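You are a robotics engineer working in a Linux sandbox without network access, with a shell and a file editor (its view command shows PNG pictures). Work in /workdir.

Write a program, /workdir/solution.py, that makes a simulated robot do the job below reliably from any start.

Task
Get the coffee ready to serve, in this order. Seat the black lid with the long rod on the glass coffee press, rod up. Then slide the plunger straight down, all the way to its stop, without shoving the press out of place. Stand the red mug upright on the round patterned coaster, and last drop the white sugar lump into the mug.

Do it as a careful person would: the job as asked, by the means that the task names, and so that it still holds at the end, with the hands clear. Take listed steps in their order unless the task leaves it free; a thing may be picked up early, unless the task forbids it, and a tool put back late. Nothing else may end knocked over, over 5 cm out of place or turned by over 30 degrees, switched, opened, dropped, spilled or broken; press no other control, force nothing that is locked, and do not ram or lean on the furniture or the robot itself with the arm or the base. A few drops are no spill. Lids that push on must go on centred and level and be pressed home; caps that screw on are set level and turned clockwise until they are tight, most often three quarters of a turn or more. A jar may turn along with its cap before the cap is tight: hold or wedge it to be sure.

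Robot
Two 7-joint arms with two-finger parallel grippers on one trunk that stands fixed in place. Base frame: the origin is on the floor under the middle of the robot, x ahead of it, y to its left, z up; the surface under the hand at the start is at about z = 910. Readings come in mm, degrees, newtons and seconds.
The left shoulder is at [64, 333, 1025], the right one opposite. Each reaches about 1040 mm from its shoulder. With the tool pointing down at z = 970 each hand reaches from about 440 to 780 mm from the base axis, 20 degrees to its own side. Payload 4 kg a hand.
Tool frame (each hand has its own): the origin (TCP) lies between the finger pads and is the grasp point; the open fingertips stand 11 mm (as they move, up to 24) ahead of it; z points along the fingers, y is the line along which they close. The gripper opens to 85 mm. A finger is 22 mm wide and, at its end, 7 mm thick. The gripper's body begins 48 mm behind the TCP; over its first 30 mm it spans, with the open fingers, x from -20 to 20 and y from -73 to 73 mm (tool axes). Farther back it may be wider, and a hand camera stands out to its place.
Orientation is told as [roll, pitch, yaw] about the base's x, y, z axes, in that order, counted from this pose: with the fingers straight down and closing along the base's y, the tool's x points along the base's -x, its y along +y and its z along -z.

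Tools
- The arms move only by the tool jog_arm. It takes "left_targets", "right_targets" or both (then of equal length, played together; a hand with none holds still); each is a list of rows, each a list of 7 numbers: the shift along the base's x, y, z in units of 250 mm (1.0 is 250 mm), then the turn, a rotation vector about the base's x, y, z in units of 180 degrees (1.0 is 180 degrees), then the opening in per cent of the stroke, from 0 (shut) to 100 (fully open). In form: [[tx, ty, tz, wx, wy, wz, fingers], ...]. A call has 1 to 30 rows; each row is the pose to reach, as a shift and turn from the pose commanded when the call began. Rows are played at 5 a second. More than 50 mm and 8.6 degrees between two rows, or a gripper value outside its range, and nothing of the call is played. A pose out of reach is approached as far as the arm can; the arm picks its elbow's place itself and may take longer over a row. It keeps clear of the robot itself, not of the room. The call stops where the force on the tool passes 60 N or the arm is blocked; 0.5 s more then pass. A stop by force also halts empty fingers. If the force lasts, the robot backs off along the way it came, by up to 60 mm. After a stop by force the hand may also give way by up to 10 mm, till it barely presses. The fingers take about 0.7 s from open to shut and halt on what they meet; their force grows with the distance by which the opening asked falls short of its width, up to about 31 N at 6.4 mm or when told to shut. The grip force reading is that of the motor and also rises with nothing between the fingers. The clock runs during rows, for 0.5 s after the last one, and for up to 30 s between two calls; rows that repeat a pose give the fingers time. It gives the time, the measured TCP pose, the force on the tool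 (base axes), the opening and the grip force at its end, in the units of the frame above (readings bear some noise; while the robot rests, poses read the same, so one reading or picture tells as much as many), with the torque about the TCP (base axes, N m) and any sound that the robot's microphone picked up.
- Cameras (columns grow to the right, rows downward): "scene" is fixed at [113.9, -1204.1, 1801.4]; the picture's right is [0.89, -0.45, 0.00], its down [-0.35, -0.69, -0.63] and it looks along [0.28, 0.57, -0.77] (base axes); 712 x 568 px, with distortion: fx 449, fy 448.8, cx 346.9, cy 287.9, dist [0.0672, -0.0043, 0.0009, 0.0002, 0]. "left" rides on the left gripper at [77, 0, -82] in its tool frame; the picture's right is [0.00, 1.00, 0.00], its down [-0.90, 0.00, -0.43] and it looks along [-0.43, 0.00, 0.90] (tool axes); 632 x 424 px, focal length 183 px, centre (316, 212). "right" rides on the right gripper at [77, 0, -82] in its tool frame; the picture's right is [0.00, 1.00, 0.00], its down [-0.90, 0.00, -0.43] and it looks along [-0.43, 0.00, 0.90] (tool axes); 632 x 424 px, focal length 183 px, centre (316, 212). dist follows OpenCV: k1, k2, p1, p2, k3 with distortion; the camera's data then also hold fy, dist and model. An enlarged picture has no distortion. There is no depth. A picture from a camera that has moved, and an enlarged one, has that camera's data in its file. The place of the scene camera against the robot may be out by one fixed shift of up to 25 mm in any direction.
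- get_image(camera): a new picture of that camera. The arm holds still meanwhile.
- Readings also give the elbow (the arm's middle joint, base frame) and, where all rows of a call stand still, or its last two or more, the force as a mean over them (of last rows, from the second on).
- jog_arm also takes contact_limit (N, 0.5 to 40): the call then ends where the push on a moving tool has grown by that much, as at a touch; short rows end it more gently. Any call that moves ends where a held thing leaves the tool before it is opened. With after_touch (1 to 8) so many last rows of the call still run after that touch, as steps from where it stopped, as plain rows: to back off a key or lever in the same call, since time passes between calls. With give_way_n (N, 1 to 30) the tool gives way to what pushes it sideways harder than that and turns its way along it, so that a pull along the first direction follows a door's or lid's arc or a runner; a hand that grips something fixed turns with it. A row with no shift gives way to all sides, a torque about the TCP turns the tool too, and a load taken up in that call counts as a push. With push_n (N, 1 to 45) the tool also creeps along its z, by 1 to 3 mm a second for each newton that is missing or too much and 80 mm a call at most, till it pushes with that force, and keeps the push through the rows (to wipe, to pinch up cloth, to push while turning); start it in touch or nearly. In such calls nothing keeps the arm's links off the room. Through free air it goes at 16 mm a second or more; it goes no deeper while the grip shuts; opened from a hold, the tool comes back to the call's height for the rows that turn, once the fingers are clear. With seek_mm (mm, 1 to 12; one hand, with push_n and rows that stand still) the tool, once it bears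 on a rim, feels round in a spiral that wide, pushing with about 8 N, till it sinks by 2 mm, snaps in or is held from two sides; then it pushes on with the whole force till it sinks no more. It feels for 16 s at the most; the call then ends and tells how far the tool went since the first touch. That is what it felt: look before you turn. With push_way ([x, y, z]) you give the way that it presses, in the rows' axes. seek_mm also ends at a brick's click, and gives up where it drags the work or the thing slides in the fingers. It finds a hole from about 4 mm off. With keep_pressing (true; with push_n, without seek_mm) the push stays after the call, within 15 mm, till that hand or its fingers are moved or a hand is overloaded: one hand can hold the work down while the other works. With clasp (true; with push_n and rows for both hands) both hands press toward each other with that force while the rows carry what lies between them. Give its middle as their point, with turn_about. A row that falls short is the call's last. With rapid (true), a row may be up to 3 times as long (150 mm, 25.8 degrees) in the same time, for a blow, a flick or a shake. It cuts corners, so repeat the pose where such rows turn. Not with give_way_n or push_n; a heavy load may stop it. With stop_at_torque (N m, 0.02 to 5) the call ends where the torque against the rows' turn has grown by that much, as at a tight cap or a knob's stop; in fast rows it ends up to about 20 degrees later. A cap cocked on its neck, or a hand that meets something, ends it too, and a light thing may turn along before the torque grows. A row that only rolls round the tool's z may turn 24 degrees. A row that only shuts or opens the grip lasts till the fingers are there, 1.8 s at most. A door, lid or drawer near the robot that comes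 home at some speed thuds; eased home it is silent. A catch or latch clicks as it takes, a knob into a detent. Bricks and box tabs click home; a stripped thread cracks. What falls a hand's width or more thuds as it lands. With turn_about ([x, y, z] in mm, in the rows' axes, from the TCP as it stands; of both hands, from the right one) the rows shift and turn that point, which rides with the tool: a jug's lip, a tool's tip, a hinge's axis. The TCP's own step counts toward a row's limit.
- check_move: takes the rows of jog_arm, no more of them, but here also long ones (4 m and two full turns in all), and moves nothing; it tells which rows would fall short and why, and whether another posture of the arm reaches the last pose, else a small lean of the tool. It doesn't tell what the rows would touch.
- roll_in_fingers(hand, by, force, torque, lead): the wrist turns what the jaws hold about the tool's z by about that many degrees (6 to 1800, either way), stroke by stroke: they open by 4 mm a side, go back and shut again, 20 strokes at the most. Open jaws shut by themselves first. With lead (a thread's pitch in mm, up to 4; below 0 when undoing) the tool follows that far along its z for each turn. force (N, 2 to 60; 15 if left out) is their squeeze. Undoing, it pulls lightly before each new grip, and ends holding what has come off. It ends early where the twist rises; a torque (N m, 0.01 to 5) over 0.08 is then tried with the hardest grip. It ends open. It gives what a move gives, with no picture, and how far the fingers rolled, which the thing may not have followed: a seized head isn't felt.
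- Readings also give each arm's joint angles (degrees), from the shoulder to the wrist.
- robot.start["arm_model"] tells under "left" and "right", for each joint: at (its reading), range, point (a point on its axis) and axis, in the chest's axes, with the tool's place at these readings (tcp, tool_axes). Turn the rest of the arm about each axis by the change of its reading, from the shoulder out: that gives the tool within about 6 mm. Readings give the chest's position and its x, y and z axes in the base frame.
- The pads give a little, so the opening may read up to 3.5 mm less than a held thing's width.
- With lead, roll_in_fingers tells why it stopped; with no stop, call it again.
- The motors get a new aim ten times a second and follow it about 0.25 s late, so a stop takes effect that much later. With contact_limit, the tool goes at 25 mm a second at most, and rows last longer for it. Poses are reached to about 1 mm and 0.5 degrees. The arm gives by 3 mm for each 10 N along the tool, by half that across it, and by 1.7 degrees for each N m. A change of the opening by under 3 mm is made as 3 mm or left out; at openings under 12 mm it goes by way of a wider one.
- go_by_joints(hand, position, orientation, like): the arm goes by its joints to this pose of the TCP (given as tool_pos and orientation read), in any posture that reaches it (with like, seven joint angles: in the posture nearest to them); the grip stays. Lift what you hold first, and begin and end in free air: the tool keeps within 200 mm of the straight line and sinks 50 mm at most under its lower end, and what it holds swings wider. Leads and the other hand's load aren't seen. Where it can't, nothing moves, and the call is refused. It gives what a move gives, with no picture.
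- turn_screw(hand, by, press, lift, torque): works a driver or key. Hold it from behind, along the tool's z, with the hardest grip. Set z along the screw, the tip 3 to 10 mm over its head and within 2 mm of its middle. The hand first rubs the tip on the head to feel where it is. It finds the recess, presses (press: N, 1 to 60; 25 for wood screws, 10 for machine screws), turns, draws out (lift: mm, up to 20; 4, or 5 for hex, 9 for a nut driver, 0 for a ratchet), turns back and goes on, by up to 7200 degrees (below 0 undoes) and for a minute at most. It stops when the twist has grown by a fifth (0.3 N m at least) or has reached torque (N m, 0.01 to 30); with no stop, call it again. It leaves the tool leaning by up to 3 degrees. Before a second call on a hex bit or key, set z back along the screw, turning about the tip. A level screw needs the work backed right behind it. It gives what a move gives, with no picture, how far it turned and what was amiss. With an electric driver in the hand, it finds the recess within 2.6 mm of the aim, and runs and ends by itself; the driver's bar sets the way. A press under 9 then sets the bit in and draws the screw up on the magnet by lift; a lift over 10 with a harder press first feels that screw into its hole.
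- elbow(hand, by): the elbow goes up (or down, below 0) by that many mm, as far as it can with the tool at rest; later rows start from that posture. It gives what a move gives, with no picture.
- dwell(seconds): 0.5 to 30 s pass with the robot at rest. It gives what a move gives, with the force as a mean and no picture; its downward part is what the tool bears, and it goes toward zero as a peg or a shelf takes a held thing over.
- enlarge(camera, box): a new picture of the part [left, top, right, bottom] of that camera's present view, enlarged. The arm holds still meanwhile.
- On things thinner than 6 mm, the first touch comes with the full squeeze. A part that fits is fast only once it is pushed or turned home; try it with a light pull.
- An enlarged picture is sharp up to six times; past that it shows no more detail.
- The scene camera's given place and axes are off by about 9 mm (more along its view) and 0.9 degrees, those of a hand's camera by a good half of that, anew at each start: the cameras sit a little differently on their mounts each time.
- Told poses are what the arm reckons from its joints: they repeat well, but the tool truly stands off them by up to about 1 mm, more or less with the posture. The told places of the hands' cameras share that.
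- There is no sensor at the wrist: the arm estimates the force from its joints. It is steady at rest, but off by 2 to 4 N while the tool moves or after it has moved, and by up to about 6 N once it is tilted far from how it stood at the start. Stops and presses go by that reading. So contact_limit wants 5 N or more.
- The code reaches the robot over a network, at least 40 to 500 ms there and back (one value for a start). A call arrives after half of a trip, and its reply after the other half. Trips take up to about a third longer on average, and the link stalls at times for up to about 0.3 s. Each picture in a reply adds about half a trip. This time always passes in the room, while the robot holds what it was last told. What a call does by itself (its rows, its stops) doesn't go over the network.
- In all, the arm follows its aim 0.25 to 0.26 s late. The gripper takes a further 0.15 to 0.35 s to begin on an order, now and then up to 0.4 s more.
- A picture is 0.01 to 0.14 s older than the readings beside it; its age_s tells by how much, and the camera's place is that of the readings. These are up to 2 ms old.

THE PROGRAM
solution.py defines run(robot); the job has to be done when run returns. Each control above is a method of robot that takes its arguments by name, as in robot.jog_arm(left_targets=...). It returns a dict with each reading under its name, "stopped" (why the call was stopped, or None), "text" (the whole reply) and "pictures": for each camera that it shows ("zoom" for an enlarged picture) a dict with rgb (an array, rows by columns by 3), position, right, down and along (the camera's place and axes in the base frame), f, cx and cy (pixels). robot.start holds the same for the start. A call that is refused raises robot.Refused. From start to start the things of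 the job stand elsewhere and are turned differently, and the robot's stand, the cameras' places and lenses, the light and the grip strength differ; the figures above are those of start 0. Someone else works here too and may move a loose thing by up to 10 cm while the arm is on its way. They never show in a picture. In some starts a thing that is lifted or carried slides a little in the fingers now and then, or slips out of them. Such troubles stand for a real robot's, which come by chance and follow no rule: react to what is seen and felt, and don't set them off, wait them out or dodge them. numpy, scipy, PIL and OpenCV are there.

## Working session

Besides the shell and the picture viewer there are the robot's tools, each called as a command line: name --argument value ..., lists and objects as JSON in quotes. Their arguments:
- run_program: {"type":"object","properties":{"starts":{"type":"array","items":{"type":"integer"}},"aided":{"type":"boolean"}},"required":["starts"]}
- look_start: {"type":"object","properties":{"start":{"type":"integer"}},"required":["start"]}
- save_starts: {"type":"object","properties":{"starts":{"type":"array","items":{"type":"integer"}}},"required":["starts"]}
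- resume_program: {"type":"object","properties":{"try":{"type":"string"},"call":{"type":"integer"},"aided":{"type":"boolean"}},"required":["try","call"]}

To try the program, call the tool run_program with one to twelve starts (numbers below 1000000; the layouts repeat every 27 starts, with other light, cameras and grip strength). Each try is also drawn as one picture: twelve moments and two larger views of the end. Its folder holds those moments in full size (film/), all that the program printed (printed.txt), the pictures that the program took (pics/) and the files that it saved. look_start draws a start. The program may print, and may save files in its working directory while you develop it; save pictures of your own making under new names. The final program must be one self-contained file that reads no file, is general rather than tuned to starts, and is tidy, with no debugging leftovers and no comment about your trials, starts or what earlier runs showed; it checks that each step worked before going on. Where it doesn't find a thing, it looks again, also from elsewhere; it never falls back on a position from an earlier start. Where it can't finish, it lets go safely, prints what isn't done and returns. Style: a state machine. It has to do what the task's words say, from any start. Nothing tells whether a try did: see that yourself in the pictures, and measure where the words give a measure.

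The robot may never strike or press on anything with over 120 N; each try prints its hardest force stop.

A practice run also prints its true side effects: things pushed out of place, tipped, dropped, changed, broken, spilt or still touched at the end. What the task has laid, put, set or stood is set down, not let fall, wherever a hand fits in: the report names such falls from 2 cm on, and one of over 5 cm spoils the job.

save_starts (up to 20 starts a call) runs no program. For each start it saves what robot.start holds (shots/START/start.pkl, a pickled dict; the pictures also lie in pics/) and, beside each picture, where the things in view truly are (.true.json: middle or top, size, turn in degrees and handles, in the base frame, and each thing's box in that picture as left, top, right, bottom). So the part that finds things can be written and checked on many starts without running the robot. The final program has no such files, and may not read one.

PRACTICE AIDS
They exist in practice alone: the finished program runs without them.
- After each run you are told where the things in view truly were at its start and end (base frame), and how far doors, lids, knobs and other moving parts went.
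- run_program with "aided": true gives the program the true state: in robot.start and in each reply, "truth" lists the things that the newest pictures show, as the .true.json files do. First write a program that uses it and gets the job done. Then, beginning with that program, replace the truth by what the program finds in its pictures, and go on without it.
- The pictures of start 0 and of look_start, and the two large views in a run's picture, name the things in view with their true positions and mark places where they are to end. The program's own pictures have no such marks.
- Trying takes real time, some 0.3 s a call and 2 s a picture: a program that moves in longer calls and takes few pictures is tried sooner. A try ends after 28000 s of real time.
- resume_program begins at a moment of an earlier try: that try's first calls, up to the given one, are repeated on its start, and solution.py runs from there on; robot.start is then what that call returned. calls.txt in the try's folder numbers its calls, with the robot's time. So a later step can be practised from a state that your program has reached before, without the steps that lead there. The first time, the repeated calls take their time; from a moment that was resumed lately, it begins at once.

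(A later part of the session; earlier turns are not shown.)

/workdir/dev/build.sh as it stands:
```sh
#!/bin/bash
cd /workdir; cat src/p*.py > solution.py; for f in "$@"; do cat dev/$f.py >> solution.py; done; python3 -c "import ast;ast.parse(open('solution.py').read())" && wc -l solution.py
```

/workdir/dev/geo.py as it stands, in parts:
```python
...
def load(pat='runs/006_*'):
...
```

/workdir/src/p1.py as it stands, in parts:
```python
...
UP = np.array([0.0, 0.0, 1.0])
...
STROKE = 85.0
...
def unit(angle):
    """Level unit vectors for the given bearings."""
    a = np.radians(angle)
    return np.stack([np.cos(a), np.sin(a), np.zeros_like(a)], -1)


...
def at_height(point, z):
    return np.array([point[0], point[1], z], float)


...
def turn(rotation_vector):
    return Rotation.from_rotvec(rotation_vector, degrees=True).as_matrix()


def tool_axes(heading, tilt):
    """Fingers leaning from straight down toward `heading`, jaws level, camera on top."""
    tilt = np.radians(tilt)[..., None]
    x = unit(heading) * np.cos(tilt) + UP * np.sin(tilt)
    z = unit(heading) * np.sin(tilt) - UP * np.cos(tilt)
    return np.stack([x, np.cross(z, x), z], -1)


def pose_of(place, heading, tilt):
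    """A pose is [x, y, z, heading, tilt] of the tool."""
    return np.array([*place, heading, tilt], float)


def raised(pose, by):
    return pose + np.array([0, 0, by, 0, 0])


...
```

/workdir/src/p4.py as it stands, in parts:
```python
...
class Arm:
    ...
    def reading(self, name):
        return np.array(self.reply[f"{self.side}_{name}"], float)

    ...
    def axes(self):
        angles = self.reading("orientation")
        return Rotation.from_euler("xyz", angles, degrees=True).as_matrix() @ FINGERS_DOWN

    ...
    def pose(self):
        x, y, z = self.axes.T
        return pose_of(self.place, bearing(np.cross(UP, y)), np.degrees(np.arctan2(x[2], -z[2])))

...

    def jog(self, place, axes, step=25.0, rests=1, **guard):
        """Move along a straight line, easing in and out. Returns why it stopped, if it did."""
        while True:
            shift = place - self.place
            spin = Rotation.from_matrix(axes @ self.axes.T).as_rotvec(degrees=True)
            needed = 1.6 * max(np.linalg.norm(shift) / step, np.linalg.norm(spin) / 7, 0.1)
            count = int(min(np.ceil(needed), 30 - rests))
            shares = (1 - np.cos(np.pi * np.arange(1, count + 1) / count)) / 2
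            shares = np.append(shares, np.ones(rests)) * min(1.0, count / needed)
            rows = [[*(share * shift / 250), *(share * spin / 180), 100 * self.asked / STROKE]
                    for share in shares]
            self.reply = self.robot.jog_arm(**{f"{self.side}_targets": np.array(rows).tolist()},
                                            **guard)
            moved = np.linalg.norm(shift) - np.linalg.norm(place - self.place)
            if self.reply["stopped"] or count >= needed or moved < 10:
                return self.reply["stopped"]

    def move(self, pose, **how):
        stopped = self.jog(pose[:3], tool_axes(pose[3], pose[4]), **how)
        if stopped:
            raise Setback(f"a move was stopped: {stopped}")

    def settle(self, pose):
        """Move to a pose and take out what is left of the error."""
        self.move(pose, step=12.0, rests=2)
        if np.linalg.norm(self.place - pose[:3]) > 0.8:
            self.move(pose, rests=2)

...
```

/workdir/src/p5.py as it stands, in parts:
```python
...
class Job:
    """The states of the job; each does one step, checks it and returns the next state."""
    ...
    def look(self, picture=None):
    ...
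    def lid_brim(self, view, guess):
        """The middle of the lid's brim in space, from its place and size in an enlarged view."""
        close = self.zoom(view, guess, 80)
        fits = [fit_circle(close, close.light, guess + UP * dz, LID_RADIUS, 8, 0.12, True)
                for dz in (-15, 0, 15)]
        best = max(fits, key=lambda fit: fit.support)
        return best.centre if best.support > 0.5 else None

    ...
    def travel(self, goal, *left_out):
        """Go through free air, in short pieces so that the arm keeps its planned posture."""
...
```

View /workdir/view/a.png

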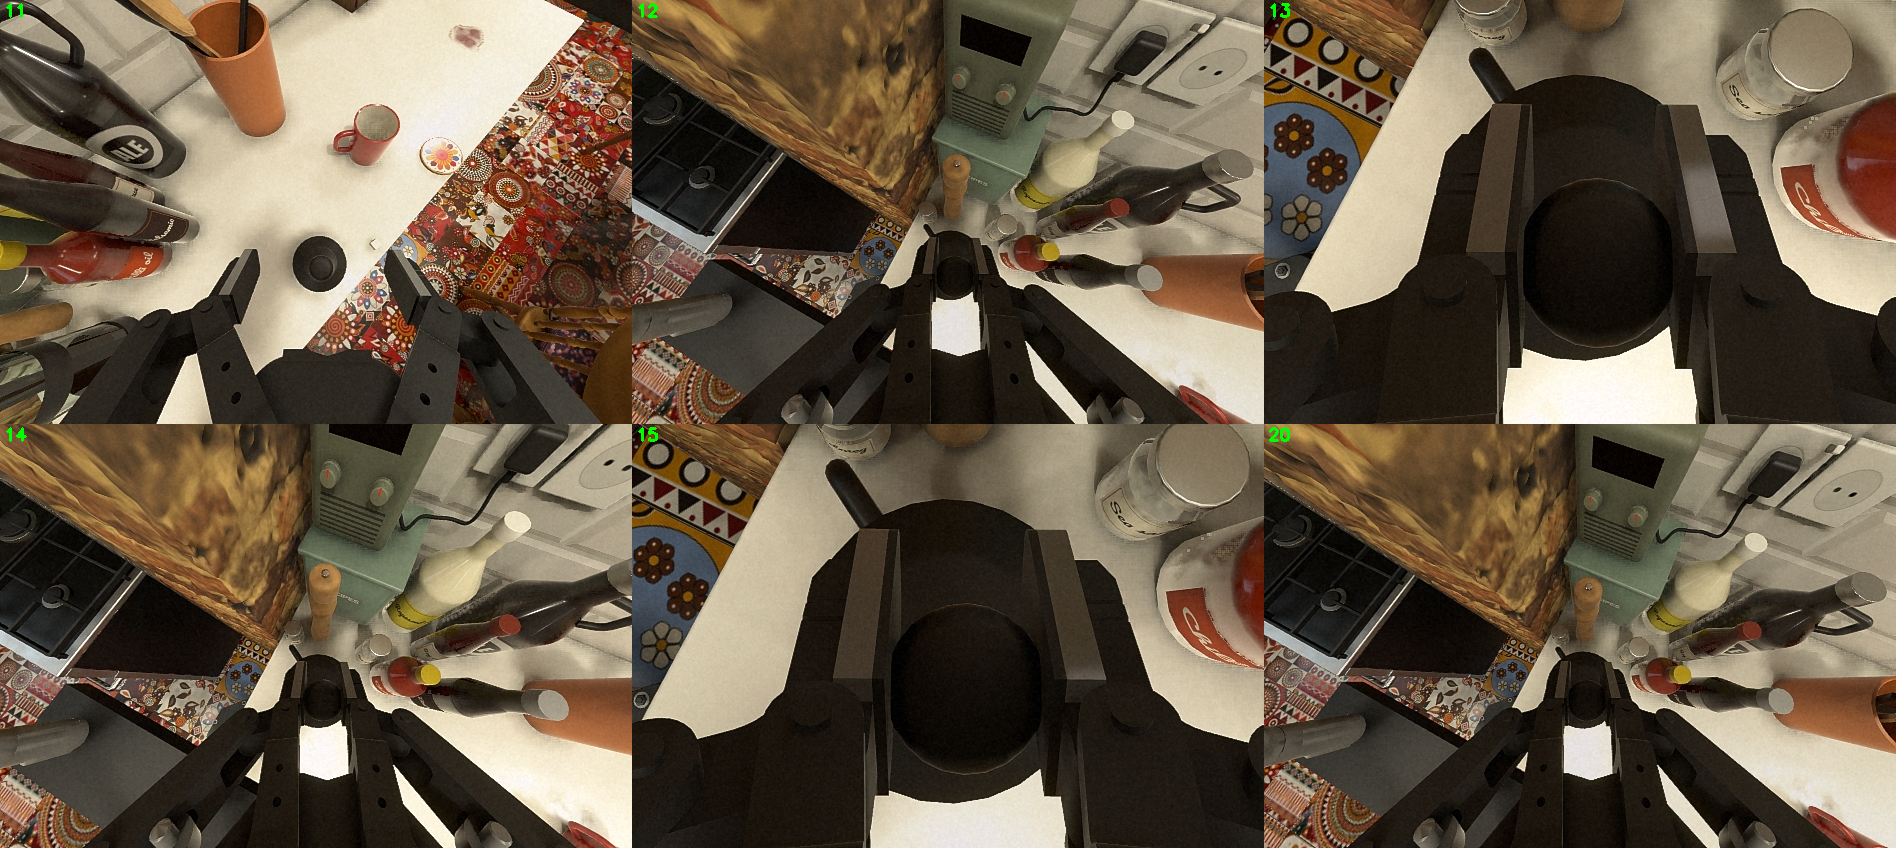

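```bash
cd /workdir && cut -c1-230 runs/004_start0/printed.txt | head -50; cat runs/004_start0/solution.py | tail -60
```

```text
move t 2.2 [420.6, -453.2, 1204.7] [0.0, 0.1, 0.0] F [-0.2, 0.0, 0.0] M [-0.18, -0.07, 0.02] w 85.1 0.0 q [-51.9, 15.2, -48.0, 64.5, 11.6, 105.0, -172.0] el [119.0, -417.9, 1432.1] None []
roll t 5.5 [420.2, -453.6, 1204.6] [0.0, -0.1, 172.2] F [-0.6, 1.2, 0.5] M [-0.28, -0.16, 0.03] w 85.1 0.0 q [-63.7, 33.3, -96.1, 64.2, 36.9, 114.7, -24.0] el [149.0, -538.0, 1379.8] None []
move t 7.7 [514.7, -291.5, 1229.8] [0.0, 30.0, -175.0] F [-2.2, 0.4, -0.2] M [0.04, 0.04, 0.1] w 85.1 0.1 q [-65.8, 23.0, -104.9, 80.1, 37.4, 78.5, -28.7] el [112.9, -480.1, 1414.8] None []
move t 9.8 [394.4, -342.3, 1200.7] [0.0, 29.9, -164.9] F [-1.7, 0.0, 0.1] M [-0.04, -0.01, 0.11] w 85.1 0.1 q [-92.2, 38.3, -137.9, 98.0, 39.8, 83.4, -26.0] el [34.0, -587.1, 1356.9] None []
move t 13.2 [359.7, -643.1, 1199.3] [0.0, 29.9, 133.9] F [-1.3, 0.3, 0.0] M [-0.05, -0.23, 0.24] w 85.1 0.1 q [-112.3, 35.7, -119.6, 89.1, 54.0, 86.8, -45.2] el [-45.1, -547.0, 1370.0] None []
move t 14.6 [360.1, -642.6, 1129.5] [0.2, 30.0, 134.0] F [-1.7, 0.1, 0.6] M [-0.04, -0.21, 0.26] w 85.1 0.0 q [-113.4, 38.9, -116.9, 101.5, 57.8, 78.2, -52.0] el [-57.1, -563.0, 1356.1] None []
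move t 16.4 [360.2, -643.4, 1089.7] [0.1, 30.3, 133.4] F [-1.3, 0.5, 1.2] M [-0.02, -0.13, 0.24] w 42.2 0.1 q [-113.4, 39.9, -113.6, 108.1, 60.9, 72.5, -56.4] el [-58.9, -568.0, 1350.9] None []
move t 18.8 [360.2, -643.4, 1089.8] [0.1, 30.3, 133.4] F [-1.2, 0.5, 1.2] M [-0.04, -0.11, 0.24] w 23.7 30.8 q [-113.4, 39.9, -113.6, 108.1, 60.9, 72.6, -56.4] el [-58.9, -568.0, 1350.9] None []
move t 20.4 [360.1, -643.3, 1120.4] [-0.1, 30.2, 133.4] F [-2.0, 0.9, -1.7] M [-0.22, -0.29, 0.35] w 23.7 30.6 q [-113.5, 39.3, -116.3, 103.2, 58.7, 76.8, -53.4] el [-57.8, -565.0, 1353.9] None []
move t 23.0 [360.3, -643.2, 1274.3] [-0.1, 30.2, 133.4] F [-1.9, -0.2, -0.9] M [-0.05, -0.23, 0.38] w 23.7 30.9 q [-108.7, 30.9, -118.7, 73.6, 51.6, 95.6, -38.1] el [-22.0, -525.7, 1389.1] None []
move t 27.2 [514.7, -292.0, 1274.9] [-0.2, 29.9, -174.8] F [-2.3, -0.3, -1.2] M [0.06, -0.22, 0.29] w 23.0 30.6 q [-60.1, 22.9, -103.7, 70.0, 38.4, 87.0, -26.5] el [127.0, -473.9, 1414.9] None []
move t 28.6 [514.6, -292.0, 1275.0] [-0.1, 29.9, -174.8] F [-2.2, -0.3, -1.2] M [0.05, -0.23, 0.28] w 23.0 30.6 q [-60.1, 22.9, -103.7, 70.0, 38.4, 87.0, -26.5] el [127.0, -473.9, 1414.9] None []
move t 31.2 [514.9, -292.4, 1256.1] [-0.2, 29.9, -174.8] F [-1.8, 0.4, -1.2] M [-0.07, -0.06, 0.08] w 23.0 30.4 q [-62.5, 23.4, -104.7, 74.3, 38.3, 83.7, -27.7] el [123.1, -479.2, 1413.1] stopped in row 7 (right hand): the force o
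time_s: 31.2
 t 32.8 [514.9, -292.4, 1256.2] [-0.1, 29.9, -174.8] F [-1.8, 0.4, -1.2] M [-0.06, -0.07, 0.08] w 23.0 30.5 q [-62.5, 23.4, -104.7, 74.3, 38.3, 83.7, -27.7] el [123.1, -479.2, 1413.1] None []
move t 35.0 [515.2, -291.9, 1248.0] [-0.1, 30.3, -174.7] F [-0.7, 1.4, 6.7] M [-0.09, -0.22, 0.09] w 23.0 30.8 q [-63.8, 23.6, -105.5, 76.5, 38.5, 81.9, -28.3] el [120.0, -482.0, 1413.1] None []
move t 36.8 [515.1, -291.5, 1235.5] [0.0, 30.3, -174.6] F [-0.5, -0.3, 7.0] M [0.1, -0.07, 0.28] w 23.0 30.7 q [-64.9, 23.9, -105.9, 79.2, 38.8, 79.8, -29.1] el [118.1, -484.9, 1412.1] None []
move t 38.6 [515.8, -291.3, 1223.6] [-0.1, 30.3, -174.7] F [-0.6, 0.6, 6.0] M [-0.06, -0.28, 0.02] w 23.0 30.6 q [-65.7, 24.2, -106.0, 81.5, 38.9, 77.9, -29.9] el [116.2, -488.0, 1411.1] None []
move t 40.5 [515.4, -291.4, 1211.9] [-0.1, 30.3, -174.7] F [-0.6, 0.1, 6.7] M [-0.05, -0.22, 0.16] w 23.0 31.4 q [-66.6, 24.5, -106.2, 84.0, 39.2, 75.9, -30.7] el [114.8, -490.0, 1410.0] None []
move t 42.3 [515.5, -291.2, 1199.5] [-0.1, 30.3, -174.7] F [-0.8, -0.1, 5.1] M [0.21, -0.17, 0.15] w 23.0 30.6 q [-67.2, 24.8, -106.1, 86.3, 39.6, 74.0, -31.5] el [113.9, -493.1, 1408.9] None []
move t 44.1 [515.3, -291.6, 1188.2] [0.0, 30.4, -174.7] F [0.9, 1.5, 7.5] M [0.17, -0.02, 0.19] w 23.0 31.4 q [-67.5, 25.5, -106.5, 88.6, 40.7, 72.3, -32.9] el [114.1, -497.0, 1407.2] None []
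move t 45.9 [515.5, -291.3, 1176.2] [0.1, 30.4, -174.7] F [0.3, -0.3, 6.4] M [0.09, -0.13, 0.2] w 23.0 30.6 q [-67.8, 25.6, -106.0, 90.8, 41.1, 70.4, -33.7] el [113.9, -498.8, 1407.0] None []
move t 47.7 [515.6, -291.4, 1164.2] [0.1, 30.3, -174.6] F [-1.2, -0.1, 6.6] M [0.12, -0.01, 0.25] w 23.0 31.4 q [-68.0, 25.9, -105.5, 92.9, 41.6, 68.6, -34.4] el [113.9, -499.8, 1406.1] None []
move t 49.6 [515.6, -291.3, 1151.6] [0.1, 30.3, -174.5] F [-1.5, -0.6, 7.5] M [0.19, -0.05, 0.25] w 23.0 31.3 q [-68.1, 26.0, -104.8, 95.0, 42.1, 66.6, -35.2] el [114.0, -501.1, 1405.8] None []
move t 51.4 [515.4, -291.5, 1140.4] [0.2, 30.4, -174.5] F [-1.3, 0.0, 6.8] M [0.07, -0.26, 0.07] w 23.0 30.0 q [-68.2, 26.1, -104.2, 97.0, 42.7, 64.6, -36.1] el [114.0, -501.1, 1405.8] None []
move t 53.2 [515.3, -291.9, 1127.4] [0.3, 30.2, -174.5] F [-1.7, -0.7, 5.6] M [0.1, -0.12, 0.14] w 23.0 30.9 q [-67.7, 26.7, -103.5, 99.0, 44.0, 63.2, -37.6] el [117.0, -504.9, 1404.0] None []
move t 55.0 [515.4, -291.8, 1126.9] [0.3, 30.7, -174.5] F [-4.9, -5.0, 30.0] M [0.11, 0.08, 0.2] w 23.0 31.0 q [-68.2, 26.6, -103.7, 99.5, 44.2, 62.4, -37.7] el [115.9, -505.1, 1404.0] None []
move t 56.8 [515.7, -291.4, 1126.8] [0.3, 31.2, -174.5] F [-10.6, -10.3, 55.5] M [0.13, 0.28, 0.46] w 23.0 30.6 q [-68.6, 26.4, -103.8, 100.0, 44.4, 61.6, -37.9] el [113.9, -504.1, 1403.9] None []
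move t 57.9 [516.3, -291.6, 1127.4] [0.2, 31.4, -174.5] F [-4.1, -0.2, 5.2] M [-0.02, -0.05, 0.1] w 23.0 30.9 q [-69.3, 26.1, -104.1, 100.1, 44.1, 61.1, -37.6] el [111.0, -503.0, 1405.0] stopped in row 3 (right hand): the force on
move t 59.9 [517.1, -292.0, 1128.4] [0.2, 31.4, -174.5] F [-3.3, 0.9, -0.4] M [-0.1, -0.17, 0.09] w 50.9 0.1 q [-69.2, 26.2, -104.0, 99.9, 44.0, 61.3, -37.5] el [111.0, -503.0, 1405.0] None []
move t 61.1 [516.2, -290.9, 1208.2] [0.2, 31.4, -174.5] F [-2.4, -0.5, -1.0] M [0.05, -0.28, 0.2] w 50.9 0.1 q [-68.0, 24.6, -107.5, 85.8, 40.1, 74.0, -31.5] el [110.9, -492.0, 1410.0] None []
    def show(s,tag=''):
        l=s.last;h=s.h
        print(tag,'t',l['time_s'],l[h+'_tool_pos'],l[h+'_orientation'],'F',l[h+'_wrist_force'],'M',l[h+'_moment'],'w',l[h+'_grip_width'],l[h+'_finger_force'],'q',l[h+'_joint angles'],'el',l[h+'_elbow'],l['stopped'],list(l.get('pictures',{})))
    def move(s,p,R=None,g=None,step=30,dstep=7,hold=0,**k):
        if g is not None: s.g=g
        for _ in range(5):
            d=np.array(p)-s.p; w=Rot.from_matrix((s.R if R is None else R)@s.R.T).as_rotvec(degrees=True)
            n=int(max(1,np.ceil(np.linalg.norm(d)/step),np.ceil(np.linalg.norm(w)/dstep)))
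            rows=[[*(d*i/n/250),*(w*i/n/180),s.g] for i in range(1,n+1)]
            rows+=[rows[-1]]*hold
            s.last=s.r.jog_arm(**{s.h+'_targets':[[float(x) for x in r] for r in rows[:30]]},**k)
            s.show('move')
            if len(rows)<=30 or s.last['stopped']: break
        return s.last
    def pic(s,cam=None):
        cam=cam or s.h
        r=s.r.get_image(camera=cam); return r['pictures'][cam]
    def zoom(s,cam,box):
        r=s.r.enlarge(camera=cam,box=[int(b) for b in box]); return r['pictures']['zoom']
def truth(r,name):
    for t in r.get('truth',[]):
        if t['name']==name: return t
def rz(h,deg,g=None):
    n=int(np.ceil(abs(deg)/20)); ax=h.R[:,2]
    h.last=h.r.jog_arm(**{h.h+'_targets':[[0,0,0,*[float(v) for v in ax*deg*i/n/180],h.g] for i in range(1,n+1)]}); h.show('roll')
def zoomat(h,cam,c,P,half):
    u,v=proj(c,P)[0]; Hh,W=c['rgb'].shape[:2]; hw=half*W/Hh
    u=np.clip(u,hw,W-hw); v=np.clip(v,half,Hh-half)
    return h.zoom(cam,[u-hw,v-half,u+hw,v+half])
def body(t,off):
    a=np.radians(t['yaw']); return np.array(t['centre'])-off*np.array([np.cos(a),np.sin(a),0])
def run(robot):
    s=robot.start
    lid=np.array(truth(s,'cafetiere lid')['centre']); press=body(truth(s,'cafetiere'),24.5)
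    hand='right' if lid[1]<0 else 'left'
    h=H(robot,hand); S=np.array([64,-333 if hand=='right' else 333,1025.])
    sc=s['pictures']['scene']
    az=lambda p: np.degrees(np.arctan2(p[1]-S[1],p[0]-S[0]))
    h.move([420,S[1]-(120 if hand=='right' else 0),1205])
    rz(h,-h.last[hand+'_joint angles'][6]*(-1 if hand=='right' else 1))
    h.pic()
    ap=az(press); al=az(lid)
    h.move([press[0],press[1],1230],toolR(ap,30)); c=h.pic(); zoomat(h,hand,c,press,60)
    h.move([press[0]-120,press[1]-50,1200],toolR(ap+10,30)); c=h.pic(); zoomat(h,hand,c,press,60)
    h.move([lid[0],lid[1],1200],toolR(al,30)); c=h.pic()
    h.move([lid[0],lid[1],1130],toolR(al,30)); c=h.pic()
    h.move([lid[0],lid[1],1089],g=50); c=h.pic()
    h.move(h.p,g=0,hold=4); c=h.pic()
    h.move(h.p+[0,0,30],hold=3); c=h.pic()
    h.move([lid[0],lid[1],1275],hold=3); c=h.pic(); zoomat(h,'scene',sc,h.p-[0,0,90],70)
    h.move([press[0],press[1],1275],toolR(ap,30),hold=3); h.move([press[0],press[1],1275],toolR(ap,30),hold=3); c=h.pic(); zoomat(h,'scene',sc,[press[0],press[1],1100],60)
    r=h.move([press[0],press[1],1200],step=4,contact_limit=8); print(r['text'].split('\n')[0])
    h.last=robot.dwell(seconds=1); h.show()
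    c=h.pic(); zoomat(h,'scene',sc,[press[0],press[1],1100],60)
    for i in range(14):
        r=h.move(h.p-[0,0,12],step=3,hold=2,contact_limit=30)
        if r['stopped']: break
    c=h.pic(); zoomat(h,'scene',sc,[press[0],press[1],1050],60)
    h.move(h.p+[0,0,2],g=60,hold=4)
    h.move(h.p+[0,0,80]); c=h.pic(); zoomat(h,'scene',sc,[press[0],press[1],1050],60)
```

```bash
cd /workdir && cut -c1-150 runs/005_start24/printed.txt | sed -n 1,45p; sed -n '/^def run/,$p' runs/005_start24/solution.py | head -50; python3 -c "
import json
for t in json.load(open('shots/0/pics/000_scene.true.json'))['things']:
    if 'cafe' in t['name']: print(t)
d=json.load(open('shots/0/pics/000_scene.true.json')); print({k:v for k,v in d.items() if k!='things'})
"
```

```text
move t 2.0 [480.4, 332.9, 1204.7] [0.0, 0.1, 0.0] F [-0.2, -0.5, 0.3] M [-0.01, -0.11, 0.08] w 85.3 0.0 q [-144.6, -30.2, -97.9, 56.4, -33.2, 114.9, -
[-7.82107826e-01  5.70457470e-01 -4.08243471e-05  8.03036589e+01
 -2.78043617e-01  7.91268567e+01  8.05287611e-01] 2.9753923792097727e-07
gbj t 10.5 [480.4, 332.8, 1205.0] [0.1, 20.1, -179.8] F [-0.1, -2.0, 0.1] M [0.22, -0.1, 0.14] w 85.3 0.0 q [-19.1, 1.0, -18.7, 79.9, 0.2, 79.0, 0.3] 
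move t 13.1 [342.0, 464.5, 1198.9] [0.0, 29.9, -154.7] F [-0.1, -0.9, -0.6] M [0.15, 0.01, 0.11] w 85.3 0.1 q [-29.8, -21.2, -1.8, 102.0, -2.1, 69.3, 
move t 18.6 [757.8, 283.7, 1161.8] [0.0, 29.8, 175.6] F [-0.9, -2.3, -0.1] M [0.41, -0.14, -0.06] w 85.3 0.1 q [-5.3, 35.9, -22.5, 44.5, 16.6, 71.8, -
move t 21.1 [759.3, 282.1, 1090.8] [0.0, 29.8, 175.6] F [-1.1, -1.8, 0.9] M [0.33, -0.05, 0.06] w 51.2 0.1 q [-6.7, 35.5, -21.8, 58.5, 16.8, 58.6, -8.
move t 23.4 [759.2, 282.2, 1090.9] [-0.1, 29.8, 175.6] F [-1.0, -1.7, 1.0] M [0.33, -0.05, 0.06] w 23.2 40.9 q [-6.7, 35.4, -21.8, 58.5, 16.8, 58.6, -
move t 26.7 [755.9, 283.3, 1255.8] [-0.2, 30.5, 175.5] F [-1.1, -1.6, -0.5] M [0.21, -0.28, 0.07] w 23.2 41.3 q [3.1, 46.3, -18.3, 3.3, 17.6, 100.0, 0
move t 32.1 [342.9, 464.5, 1274.8] [-0.2, 30.0, -154.7] F [-0.6, -0.7, -1.2] M [0.32, -0.37, -0.15] w 23.2 40.5 q [-29.5, -18.4, -1.9, 86.2, -1.6, 82.
move t 33.6 [341.4, 464.4, 1275.5] [-0.2, 30.1, -154.7] F [-0.5, -0.4, -0.8] M [0.3, -0.33, -0.18] w 23.2 40.8 q [-29.5, -18.5, -1.8, 86.2, -1.6, 82.3
move t 35.6 [341.8, 464.4, 1271.1] [-0.2, 30.1, -154.7] F [-1.3, -0.7, 0.0] M [0.4, -0.29, -0.17] w 23.2 40.4 q [-29.5, -18.7, -1.8, 87.1, -1.6, 81.6,
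move t 37.1 [341.8, 465.0, 1267.4] [-0.2, 30.1, -154.7] F [-1.7, -1.6, -0.1] M [0.51, -0.37, -0.19] w 23.2 40.5 q [-29.4, -18.9, -1.7, 87.9, -1.6, 80.
move t 38.7 [342.0, 464.9, 1263.5] [-0.2, 30.1, -154.7] F [-0.5, -1.3, -0.5] M [0.37, -0.19, -0.13] w 23.2 40.8 q [-29.4, -19.0, -1.7, 88.8, -1.6, 80.
move t 40.3 [342.2, 465.1, 1259.0] [-0.2, 30.1, -154.7] F [-0.5, -1.2, -0.2] M [0.44, -0.18, -0.12] w 23.2 40.6 q [-29.4, -19.2, -1.7, 89.7, -1.6, 79.
move t 41.8 [342.0, 464.9, 1255.0] [-0.2, 30.1, -154.7] F [0.3, -1.0, -1.0] M [0.34, -0.09, -0.12] w 23.2 40.7 q [-29.4, -19.4, -1.7, 90.6, -1.6, 78.8
move t 43.4 [341.8, 465.0, 1251.1] [-0.2, 30.1, -154.7] F [-0.2, -1.0, -0.8] M [0.23, -0.04, 0.01] w 23.2 41.0 q [-29.4, -19.6, -1.7, 91.4, -1.6, 78.1
move t 44.9 [341.5, 464.4, 1246.9] [-0.2, 30.1, -154.7] F [-1.6, -0.7, 0.0] M [0.14, -0.18, -0.03] w 23.2 41.2 q [-29.3, -19.8, -1.7, 92.4, -1.6, 77.4
move t 46.5 [341.4, 464.5, 1243.4] [-0.1, 30.0, -154.7] F [-0.9, -1.1, 0.9] M [0.09, -0.01, 0.07] w 23.2 40.7 q [-29.3, -19.9, -1.6, 93.0, -1.6, 76.9,
move t 48.0 [341.4, 465.0, 1241.3] [0.0, 30.2, -154.7] F [-0.6, -1.2, 3.7] M [0.18, -0.03, 0.14] w 23.2 40.9 q [-29.3, -20.1, -1.5, 93.7, -1.7, 76.3, 
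move t 49.6 [341.6, 465.3, 1237.7] [0.0, 30.2, -154.6] F [-0.7, -0.6, 4.3] M [0.03, -0.08, 0.18] w 23.2 40.9 q [-29.3, -20.3, -1.4, 94.4, -1.8, 75.6, 
move t 51.2 [341.2, 464.8, 1233.3] [0.3, 30.1, -154.5] F [0.1, -0.9, 3.9] M [0.24, 0.01, 0.17] w 23.2 40.6 q [-29.2, -20.3, -1.2, 95.2, -2.0, 75.1, 2.
move t 52.7 [341.5, 464.8, 1229.4] [0.3, 30.0, -154.5] F [0.3, -1.8, 4.0] M [0.28, 0.06, 0.21] w 23.2 40.4 q [-29.2, -20.5, -1.2, 96.0, -2.0, 74.4, 2.
move t 56.3 [342.2, 464.5, 1160.0] [0.3, 30.0, -154.5] F [-0.3, -0.4, 4.1] M [0.16, -0.07, 0.21] w 23.2 40.7 q [-28.8, -21.8, -1.2, 109.5, -2.0, 62.3,
move t 59.1 [342.1, 464.6, 1158.8] [0.3, 30.0, -154.5] F [-0.6, -1.3, 0.5] M [0.25, -0.05, 0.2] w 51.7 0.1 q [-28.8, -21.8, -1.2, 109.7, -2.0, 62.1, 2
move t 60.2 [342.2, 464.9, 1208.9] [0.3, 30.0, -154.6] F [-0.4, -1.6, -0.4] M [0.28, -0.1, -0.15] w 51.7 0.1 q [-28.5, -20.9, -0.9, 100.0, -1.8, 70.9,
move t 62.6 [342.3, 465.0, 1208.6] [0.3, 30.0, -154.5] F [-0.6, -1.7, -0.5] M [0.29, -0.13, -0.15] w 0.0 21.7 q [-28.5, -20.9, -0.9, 100.1, -1.8, 70.9
move t 63.5 [339.8, 463.3, 1199.7] [0.3, 30.0, -154.6] F [-0.2, -1.2, 1.2] M [0.17, 0.1, 0.13] w 0.0 21.9 q [-28.5, -21.6, -1.0, 102.1, -1.8, 69.5, 2.
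move t 65.9 [340.0, 463.5, 1193.1] [0.3, 30.1, -154.6] F [0.1, 0.2, 3.1] M [-0.05, 0.08, -0.01] w 0.0 30.9 q [-28.4, -21.7, -1.0, 103.4, -1.8, 68.3, 2
move t 67.8 [339.9, 463.5, 1185.2] [0.3, 30.1, -154.6] F [0.6, -0.5, 3.0] M [0.03, -0.02, 0.2] w 0.0 30.9 q [-28.4, -21.9, -0.9, 105.0, -1.8, 66.8, 2.
move t 69.8 [339.9, 463.3, 1177.3] [0.3, 30.1, -154.6] F [0.5, -0.7, 4.4] M [0.23, -0.03, 0.2] w 0.0 31.2 q [-28.4, -22.0, -0.9, 106.5, -1.8, 65.5, 2.
move t 71.8 [339.9, 463.4, 1169.3] [0.3, 30.1, -154.6] F [-0.4, -0.2, 2.8] M [0.22, -0.27, 0.12] w 0.0 30.4 q [-28.3, -22.1, -0.9, 108.0, -1.8, 64.1, 
move t 73.8 [339.8, 463.5, 1161.2] [0.3, 30.1, -154.6] F [0.2, -1.0, 3.6] M [0.29, -0.13, 0.16] w 0.0 30.5 q [-28.3, -22.2, -0.9, 109.5, -1.8, 62.6, 2
move t 75.7 [340.0, 463.4, 1153.9] [0.3, 30.1, -154.6] F [0.0, -1.0, 4.1] M [0.23, 0.0, 0.23] w 0.0 31.1 q [-28.3, -22.3, -0.9, 110.9, -1.8, 61.3, 2.4
move t 77.3 [339.9, 463.4, 1150.9] [0.3, 30.1, -154.6] F [0.0, -1.0, 4.7] M [0.3, -0.01, 0.28] w 0.0 31.5 q [-28.3, -22.3, -0.9, 111.5, -1.8, 60.7, 2.
move t 78.8 [340.0, 463.3, 1147.7] [0.3, 30.1, -154.6] F [0.2, -1.1, 4.0] M [0.37, -0.05, 0.32] w 0.0 30.7 q [-28.2, -22.3, -0.9, 112.0, -1.8, 60.2, 2
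move t 80.4 [339.7, 463.4, 1146.9] [0.2, 30.3, -154.6] F [-1.0, -1.4, 7.9] M [0.36, -0.05, 0.29] w 0.0 30.5 q [-28.2, -22.4, -0.9, 112.3, -1.8, 59.8, 
move t 82.0 [339.7, 463.3, 1146.8] [0.2, 30.5, -154.6] F [-1.7, -1.8, 11.2] M [0.37, -0.05, 0.29] w 0.0 31.2 q [-28.2, -22.5, -0.9, 112.5, -1.8, 59.6,
move t 83.5 [339.6, 463.3, 1146.7] [0.2, 30.7, -154.6] F [-2.6, -2.2, 16.3] M [0.36, -0.05, 0.3] w 0.0 30.9 q [-28.2, -22.7, -0.9, 112.7, -1.8, 59.2, 
move t 85.1 [339.5, 463.2, 1146.6] [0.2, 31.0, -154.6] F [-3.3, -2.5, 21.2] M [0.36, -0.05, 0.29] w 0.0 30.5 q [-28.2, -22.8, -0.8, 113.0, -1.8, 58.9,
move t 86.6 [339.4, 463.2, 1146.5] [0.2, 31.2, -154.6] F [-4.1, -2.7, 26.1] M [0.34, -0.03, 0.28] w 0.0 30.9 q [-28.2, -23.0, -0.8, 113.2, -1.8, 58.6,
move t 89.3 [339.2, 463.4, 1211.6] [0.2, 30.1, -154.5] F [-1.2, -1.9, -1.5] M [0.37, -0.16, 0.11] w 84.8 0.0 q [-27.8, -21.4, -0.7, 99.9, -1.3, 71.5, 
move t 92.6 [534.1, 365.7, 1149.3] [-0.1, 29.7, -140.3] F [-0.6, 0.0, -0.5] M [0.01, -0.1, -0.13] w 84.8 0.1 q [-20.0, 9.0, -35.4, 86.9, 31.0, 69.8, -
move t 94.4 [490.8, 323.5, 1100.4] [0.4, 58.1, -134.4] F [0.5, -1.3, -1.3] M [0.37, 0.06, 0.1] w 84.8 0.1 q [12.4, 9.0, -28.8, 116.5, 68.5, 71.9, -120
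move t 96.3 [491.2, 323.1, 1029.9] [0.4, 58.0, -134.8] F [-0.3, -0.8, -0.4] M [0.31, 0.0, 0.04] w 84.8 0.1 q [15.2, 16.9, -27.7, 124.0, 75.8, 70.0, -1
def run(robot):
    s=robot.start
    lid=np.array(truth(s,'cafetiere lid')['centre']); press=body(truth(s,'cafetiere'),24.5)
    mug=body(truth(s,'mug'),19.5); co=np.array(truth(s,'coaster')['centre']); su=np.array(truth(s,'sugar lump')['centre'])
    hand='right' if lid[1]<0 else 'left'
    h=H(robot,hand); S=np.array([64,-333 if hand=='right' else 333,1025.]); K=Kin(s,hand)
    sc=s['pictures']['scene']
    az=lambda p: np.degrees(np.arctan2(p[1]-S[1],p[0]-S[0]))
    h.move([480,S[1]-(120 if hand=='right' else 0),1205])
    p=h.p; R=toolR(az(p),20); q0=np.array(h.last[hand+'_joint angles']); q0[[2,4,6]]=0; q0[0]=az(p)*(1 if hand=='right' else -1)
    q,e=K.ik(p,R,q0); print(q,e)
    h.last=robot.go_by_joints(hand=hand,position=p.tolist(),orientation=rpy_of(R).tolist(),like=q.tolist()); h.show('gbj')
    h.pic()
    ap=az(press); al=az(lid)
    h.move([press[0],press[1],1200],toolR(ap,30)); c=h.pic(); zoomat(h,hand,c,press,70)
    h.move([lid[0],lid[1],1160],toolR(al,30)); c=h.pic()
    h.move([lid[0],lid[1],1092],g=60);
    h.move(h.p,g=0,hold=4); c=h.pic()
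    h.move([lid[0],lid[1],1275],hold=3);  zoomat(h,'scene',sc,h.p-[0,0,90],70)
    h.move([press[0],press[1],1275],toolR(ap,30),hold=3); h.move([press[0],press[1],1275],toolR(ap,30),hold=3); c=h.pic()
    for i in range(12):
        r=h.move(h.p-[0,0,4],step=2,hold=2,contact_limit=30)
    r=h.move([press[0],press[1],1160],step=5,contact_limit=25)
    h.move(h.p+[0,0,1],g=60,hold=4)
    kz=h.p[2]+5
    h.move(h.p+[0,0,50]); h.move(h.p,g=0,hold=4)
    R=h.R; tip=24*R[:,2]-11*R[:,0]
    h.move(np.array([press[0],press[1],kz+10])-tip); h.pic()
    for i in range(20):
        r=h.move(h.p-[0,0,8 if i<6 else 3],step=2,hold=2,contact_limit=20)
        if r['stopped'] or r[hand+'_wrist_force'][2]>25: break
    c=h.pic(); zoomat(h,'scene',sc,[press[0],press[1],1050],60)
    h.move(h.p+[0,0,80],g=100); c=h.pic(); zoomat(h,'scene',sc,[press[0],press[1],1050],60)
    h.move([mug[0],mug[1],1150],toolR(40,30))
    R=toolR(45,58); b=np.array([np.cos(np.radians(45)),np.sin(np.radians(45)),0])
    h.move(np.array([mug[0],mug[1],1100])-60*b,R); h.pic()
    h.move(np.array([mug[0],mug[1],1030])-60*b,R); h.pic()
    h.move(np.array([mug[0],mug[1],1030]),R); h.pic()
    h.move(np.array([mug[0],mug[1],987]),R,step=5,contact_limit=8); h.pic()
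    h.move(h.p,g=0,hold=4); h.pic()
    h.move(h.p+[0,0,25],hold=3); h.pic(); zoomat(h,'scene',sc,h.p,70)
    h.move([co[0]-150,co[1]+0,1015],toolR(15,58),hold=3); h.pic()
    h.move([co[0],co[1],1015],toolR(az(co),58),hold=3); h.pic()
    h.move([co[0],co[1],980],step=3,contact_limit=8)
    h.move(h.p,g=100,hold=4); h.pic()
    R=h.R
    h.move(h.p-80*R[:,2]+[0,0,30]); h.pic()
    R=toolR(-24,45); tip=23*R[:,2]-11*R[:,0]
    h.move(su+[0,0,80]-tip,R,g=50); c=h.pic(); zoomat(h,hand,c,su,50)
    h.move(su+[0,0,-10]-tip,R,step=4,contact_limit=6)
{'name': 'cafetiere lid', 'centre': [360.0, -643.0, 930.0], 'size': [100.0, 100.0, 40.0], 'yaw': -15.0, 'tilt': 0, 'foot_top_z': [910.0, 950.0], 'box': [297, 293, 340, 329]}
{'name': 'cafetiere', 'centre': [527.0, -271.0, 992.0], 'size': [143.0, 94.0, 165.0], 'yaw': 60.0, 'tilt': 0, 'foot_top_z': [910.0, 1075.0], 'box': [296, 147, 333, 219]}
{'name': 'cafetiere plunger', 'centre': [360.0, -643.0, 1002.0], 'handles': [[360.0, -643.0, 1089.0]], 'moves': 'slides', 'axis': [0.0, 0.0, -1.0], 'now': 0.5, 'shut_open': [0.0, 130.0], 'box': [310, 258, 322, 305]}
{'time_s': 0.0}
```

```bash
cd /workdir
python3 - <<'E'
def sub(f,a,b):
    s=open(f).read(); assert s.count(a)==1,(f,a,s.count(a)); open(f,'w').write(s.replace(a,b))
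s=open('src/p4.py').read()
i=s.index('    def jog('); j=s.index('    def move(')
s=s[:i]+'''    def play(self, targets, **guard):
        """One row for each (place, axes). Returns why the arm stopped, if it did."""
        rows = [[*(place - self.place) / 250,
                 *Rotation.from_matrix(axes @ self.axes.T).as_rotvec() / np.pi,
                 100 * self.asked / STROKE] for place, axes in targets]
        self.reply = self.robot.jog_arm(**{f"{self.side}_targets": np.array(rows).tolist()}, **guard)
        return self.reply["stopped"]

    def jog(self, place, axes, step=25.0, rests=1, **guard):
        """Move along a straight line, easing in and out."""
        while True:
            shift = place - self.place
            spin = Rotation.from_matrix(axes @ self.axes.T).as_rotvec(degrees=True)
            needed = 1.6 * max(np.linalg.norm(shift) / step, np.linalg.norm(spin) / 7, 0.1)
            count = int(min(np.ceil(needed), 30 - rests))
            shares = (1 - np.cos(np.pi * np.arange(1, count + 1) / count)) / 2
            shares = np.append(shares, np.ones(rests)) * min(1.0, count / needed)
            stopped = self.play([(self.place + share * shift, turn(share * spin) @ self.axes)
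                                 for share in shares], **guard)
            moved = np.linalg.norm(shift) - np.linalg.norm(place - self.place)
            if stopped or count >= needed or moved < 10:
                return stopped

    def follow(self, poses, rows_each, **guard):
        """Move through nearby poses without a halt."""
        poses = np.linspace(poses[:-1], poses[1:], rows_each + 1, axis=1)[:, 1:].reshape(-1, 5)
        return self.play([(pose[:3], tool_axes(pose[3], pose[4])) for pose in poses], **guard)

'''+s[j:]
open('src/p4.py','w').write(s)
E
cat > dev/exp_seat.py <<'E'

def _seat(self):
    arm=self.arm; press=self.places['press']; h=self.target[3]; u=-unit(h); v=unit(h+90)
    self.travel(raised(self.target,35))
    out=open('exp.txt','w')
    def truth():
        r=self.robot.get_image(camera=arm.side); T={t['name']:t for t in r['truth']}
        return r['pictures'][arm.side],T
    for lean,a,b in [(5,0,0),(5,2,0),(5,-2,0),(5,0,2),(5,0,-2),(5,0,3.5),(5,0,-3.5),(5,3.5,0),(5,-3.5,0),(0,0,0),(0,0,0),(0,0,1.5),(0,1.5,0)]:
        pic,T=truth(); view=self.look(pic)
        slid=T['cafetiere plunger']['now'] if 'cafetiere plunger' in T else None
        brim=self.lid_brim(view,arm.place-(162-(slid or 0))*UP)
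        if brim is None: print('no brim',file=out); break
        brim=brim-4.3*UP
        rod=brim-arm.place; foot=(rod*(1+17/np.linalg.norm(rod)))@arm.axes
        t0=np.degrees(np.arctan2(-foot[0],foot[2]))
        rim=at_height(press,1075)+a*u+b*v
        k=lean/5
        P=lambda du,dz,l: pose_of(rim+k*du*u+dz*UP-tool_axes(h,t0+l)@foot,h,t0+l)
        arm.settle(P(-3,22,lean)); arm.move(P(-3,10,lean),step=5,rests=2)
        st=arm.follow(np.array([P(-3,10,lean),P(-3,1.5,lean),P(1.5,-1,lean),P(1.5,-6,.8*lean),P(0,-9,0)]),5,contact_limit=15)
        F=arm.reading('wrist_force'); M=arm.reading('moment')
        pic,T=truth()
        print(lean,a,b,'t0',round(t0,1),'foot',foot,'lid',T['cafetiere lid']['centre'],T['cafetiere lid']['tilt'],'press',T.get('cafetiere',{}).get('centre'),'slid',slid,T.get('cafetiere plunger',{}).get('now'),'F',F,'M',M,st and st[:20],file=out,flush=True)
        arm.move(raised(arm.pose,35),step=8,rests=2)
        if T.get('cafetiere plunger',{}).get('now',0)>45: break
    return None
Job.seat_lid=_seat
E
dev/build.sh exp_seat harness
```

```text
1304 solution.py
```

run_program --starts '[0,3]' --aided true

```text
start 0: the program ran to its end; ended at 241 s after 146 calls; force stops 0; side effects: cafetiere plunger is still touched; picture: runs/010_start0/film.png
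truly, at the start (base frame, mm): cafetiere lid middle [360.0, -643.0, 930.0], turned -15.0 degrees; cafetiere middle [527.0, -271.0, 992.0], turned 60.0 degrees; cafetiere plunger middle [360.0, -643.0, 1002.0], slid to 0.5 (shut 0.0, open 130.0); mug middle [466.0, -874.0, 955.0], turned 55.0 degrees; coaster middle [325.0, -995.0, 913.0], turned -62.0 degrees; sugar lump middle [306.0, -744.0, 916.0], turned 172.0 degrees; pepper mill head middle [638.0, -242.0, 1144.0], turned to 0.0 degrees (shut 0.0, open 360.0); spice jar middle [600.0, -193.0, 952.0], turned -90.0 degrees; pepper mill middle [638.0, -242.0, 1012.0], turned -90.0 degrees; radio volume knob middle [736.0, -201.0, 1206.0], turned to 0.0 degrees (shut 0.0, open 140.0); radio tuning knob middle [736.0, -263.0, 1206.0], turned to 0.0 degrees (shut 0.0, open 180.0); vinegar bottle middle [600.0, -502.0, 1042.0], turned -90.0 degrees; oil bottle middle [600.0, -427.0, 1005.0], turned -90.0 degrees
truly, at the end (base frame, mm): cafetiere lid middle [514.0, -291.0, 1120.0], turned 53.0 degrees; cafetiere middle [531.0, -267.0, 992.0], turned 61.0 degrees; cafetiere plunger middle [514.0, -291.0, 1144.0], slid to 48.9 (shut 0.0, open 130.0); mug middle [466.0, -874.0, 955.0], turned 55.0 degrees; coaster middle [325.0, -995.0, 913.0], turned -62.0 degrees; sugar lump middle [306.0, -744.0, 916.0], turned 172.0 degrees; pepper mill head middle [638.0, -242.0, 1144.0], turned to 0.0 degrees (shut 0.0, open 360.0); radio tuning knob middle [736.0, -263.0, 1206.0], turned to 0.0 degrees (shut 0.0, open 180.0); radio volume knob middle [736.0, -201.0, 1206.0], turned to 0.0 degrees (shut 0.0, open 140.0); pepper mill middle [638.0, -242.0, 1012.0], turned -90.0 degrees; radio middle [780.0, -232.0, 1235.0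], turned -90.0 degrees; spice jar middle [630.0, -362.0, 975.0], turned -90.0 degrees; oil bottle middle [600.0, -427.0, 1005.0], turned -90.0 degrees; recipe tin lid middle [785.0, -257.0, 1098.0], turned -90.0 degrees; spice jar middle [600.0, -193.0, 952.0], turned -90.0 degrees; vinegar bottle middle [600.0, -502.0, 1042.0], turned -90.0 degrees
truly, parts that move: cafetiere plunger slides from 0 (shut) to 130 (open) mm: 0.5 at the start, 0.4 to 48.9 on the way, 48.9 at the end; pepper mill head turns from 0 (shut) to 360 (open) degrees: 0 at the start, 0 to 0 on the way, 0 at the end; radio volume knob turns from 0 (shut) to 140 (open) degrees: 0 at the start, 0 to 0 on the way, 0 at the end; radio tuning knob turns from 0 (shut) to 180 (open) degrees: 0 at the start, 0 to 0 on the way, 0 at the end; pan drawer slides from 0 (shut) to 400 (open) mm: 0 at the start, 0 to 0 on the way, 0 at the end; narrow drawer slides from 0 (shut) to 400 (open) mm: 0 at the start, 0 to 0 on the way, 0 at the end; radio socket switch turns from 0 (shut) to 50 (open) degrees: 50 at the start, 50 to 50 on the way, 50 at the end
Done

start 3: the program ran to its end; ended at 266 s after 149 calls; force stops 0; side effects: cafetiere plunger is still touched; picture: runs/010_start3/film.png
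truly, at the start (base frame, mm): cafetiere lid middle [617.0, 368.0, 930.0], turned 168.0 degrees; cafetiere middle [371.0, 477.0, 992.0], turned 150.0 degrees; cafetiere plunger middle [617.0, 368.0, 1002.0], slid to 0.5 (shut 0.0, open 130.0); mug middle [763.0, 273.0, 955.0], turned -94.0 degrees; coaster middle [957.0, 343.0, 913.0], turned 130.0 degrees; sugar lump middle [685.0, 451.0, 916.0], turned 179.0 degrees; pepper mill head middle [342.0, 588.0, 1144.0], turned to 0.0 degrees (shut 0.0, open 360.0); pepper mill middle [342.0, 588.0, 1012.0], turned 0.0 degrees; radio tuning knob middle [363.0, 686.0, 1206.0], turned to 0.0 degrees (shut 0.0, open 180.0); radio volume knob middle [301.0, 686.0, 1206.0], turned to 0.0 degrees (shut 0.0, open 140.0); spice jar middle [293.0, 550.0, 952.0], turned 0.0 degrees; spice jar middle [462.0, 580.0, 975.0], turned 0.0 degrees; oil bottle middle [527.0, 550.0, 1005.0], turned 0.0 degrees; radio middle [332.0, 730.0, 1235.0], turned 0.0 degrees; vinegar bottle middle [602.0, 550.0, 1042.0], turned 0.0 degrees; recipe tin lid middle [357.0, 735.0, 1098.0], turned 0.0 degrees
truly, at the end (base frame, mm): cafetiere lid middle [392.0, 463.0, 1127.0], turned -108.0 degrees; cafetiere middle [371.0, 477.0, 992.0], turned 150.0 degrees; cafetiere plunger middle [392.0, 463.0, 1156.0], slid to 43.8 (shut 0.0, open 130.0); mug middle [763.0, 273.0, 955.0], turned -94.0 degrees; coaster middle [957.0, 343.0, 913.0], turned 130.0 degrees; sugar lump middle [685.0, 451.0, 916.0], turned 179.0 degrees; pepper mill head middle [342.0, 588.0, 1144.0], turned to 0.0 degrees (shut 0.0, open 360.0); radio tuning knob middle [363.0, 686.0, 1206.0], turned to 0.0 degrees (shut 0.0, open 180.0); radio volume knob middle [301.0, 686.0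, 1206.0], turned to 0.0 degrees (shut 0.0, open 140.0); pepper mill middle [342.0, 588.0, 1012.0], turned 0.0 degrees; radio middle [332.0, 730.0, 1235.0], turned 0.0 degrees; spice jar middle [462.0, 580.0, 975.0], turned 0.0 degrees; oil bottle middle [527.0, 550.0, 1005.0], turned 0.0 degrees; recipe tin lid middle [357.0, 735.0, 1098.0], turned 0.0 degrees; spice jar middle [293.0, 550.0, 952.0], turned 0.0 degrees; vinegar bottle middle [602.0, 550.0, 1042.0], turned 0.0 degrees
truly, parts that move: cafetiere plunger slides from 0 (shut) to 130 (open) mm: 0.5 at the start, 0.4 to 43.8 on the way, 43.8 at the end; pepper mill head turns from 0 (shut) to 360 (open) degrees: 0 at the start, 0 to 0 on the way, 0 at the end; radio tuning knob turns from 0 (shut) to 180 (open) degrees: 0 at the start, 0 to 0 on the way, 0 at the end; radio volume knob turns from 0 (shut) to 140 (open) degrees: 0 at the start, 0 to 0 on the way, 0 at the end; pan drawer slides from 0 (shut) to 400 (open) mm: 0 at the start, 0 to 0 on the way, 0 at the end; narrow drawer slides from 0 (shut) to 400 (open) mm: 0 at the start, 0 to 0 on the way, 0 at the end; radio socket switch turns from 0 (shut) to 50 (open) degrees: 50 at the start, 50 to 50 on the way, 50 at the end
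Done
```

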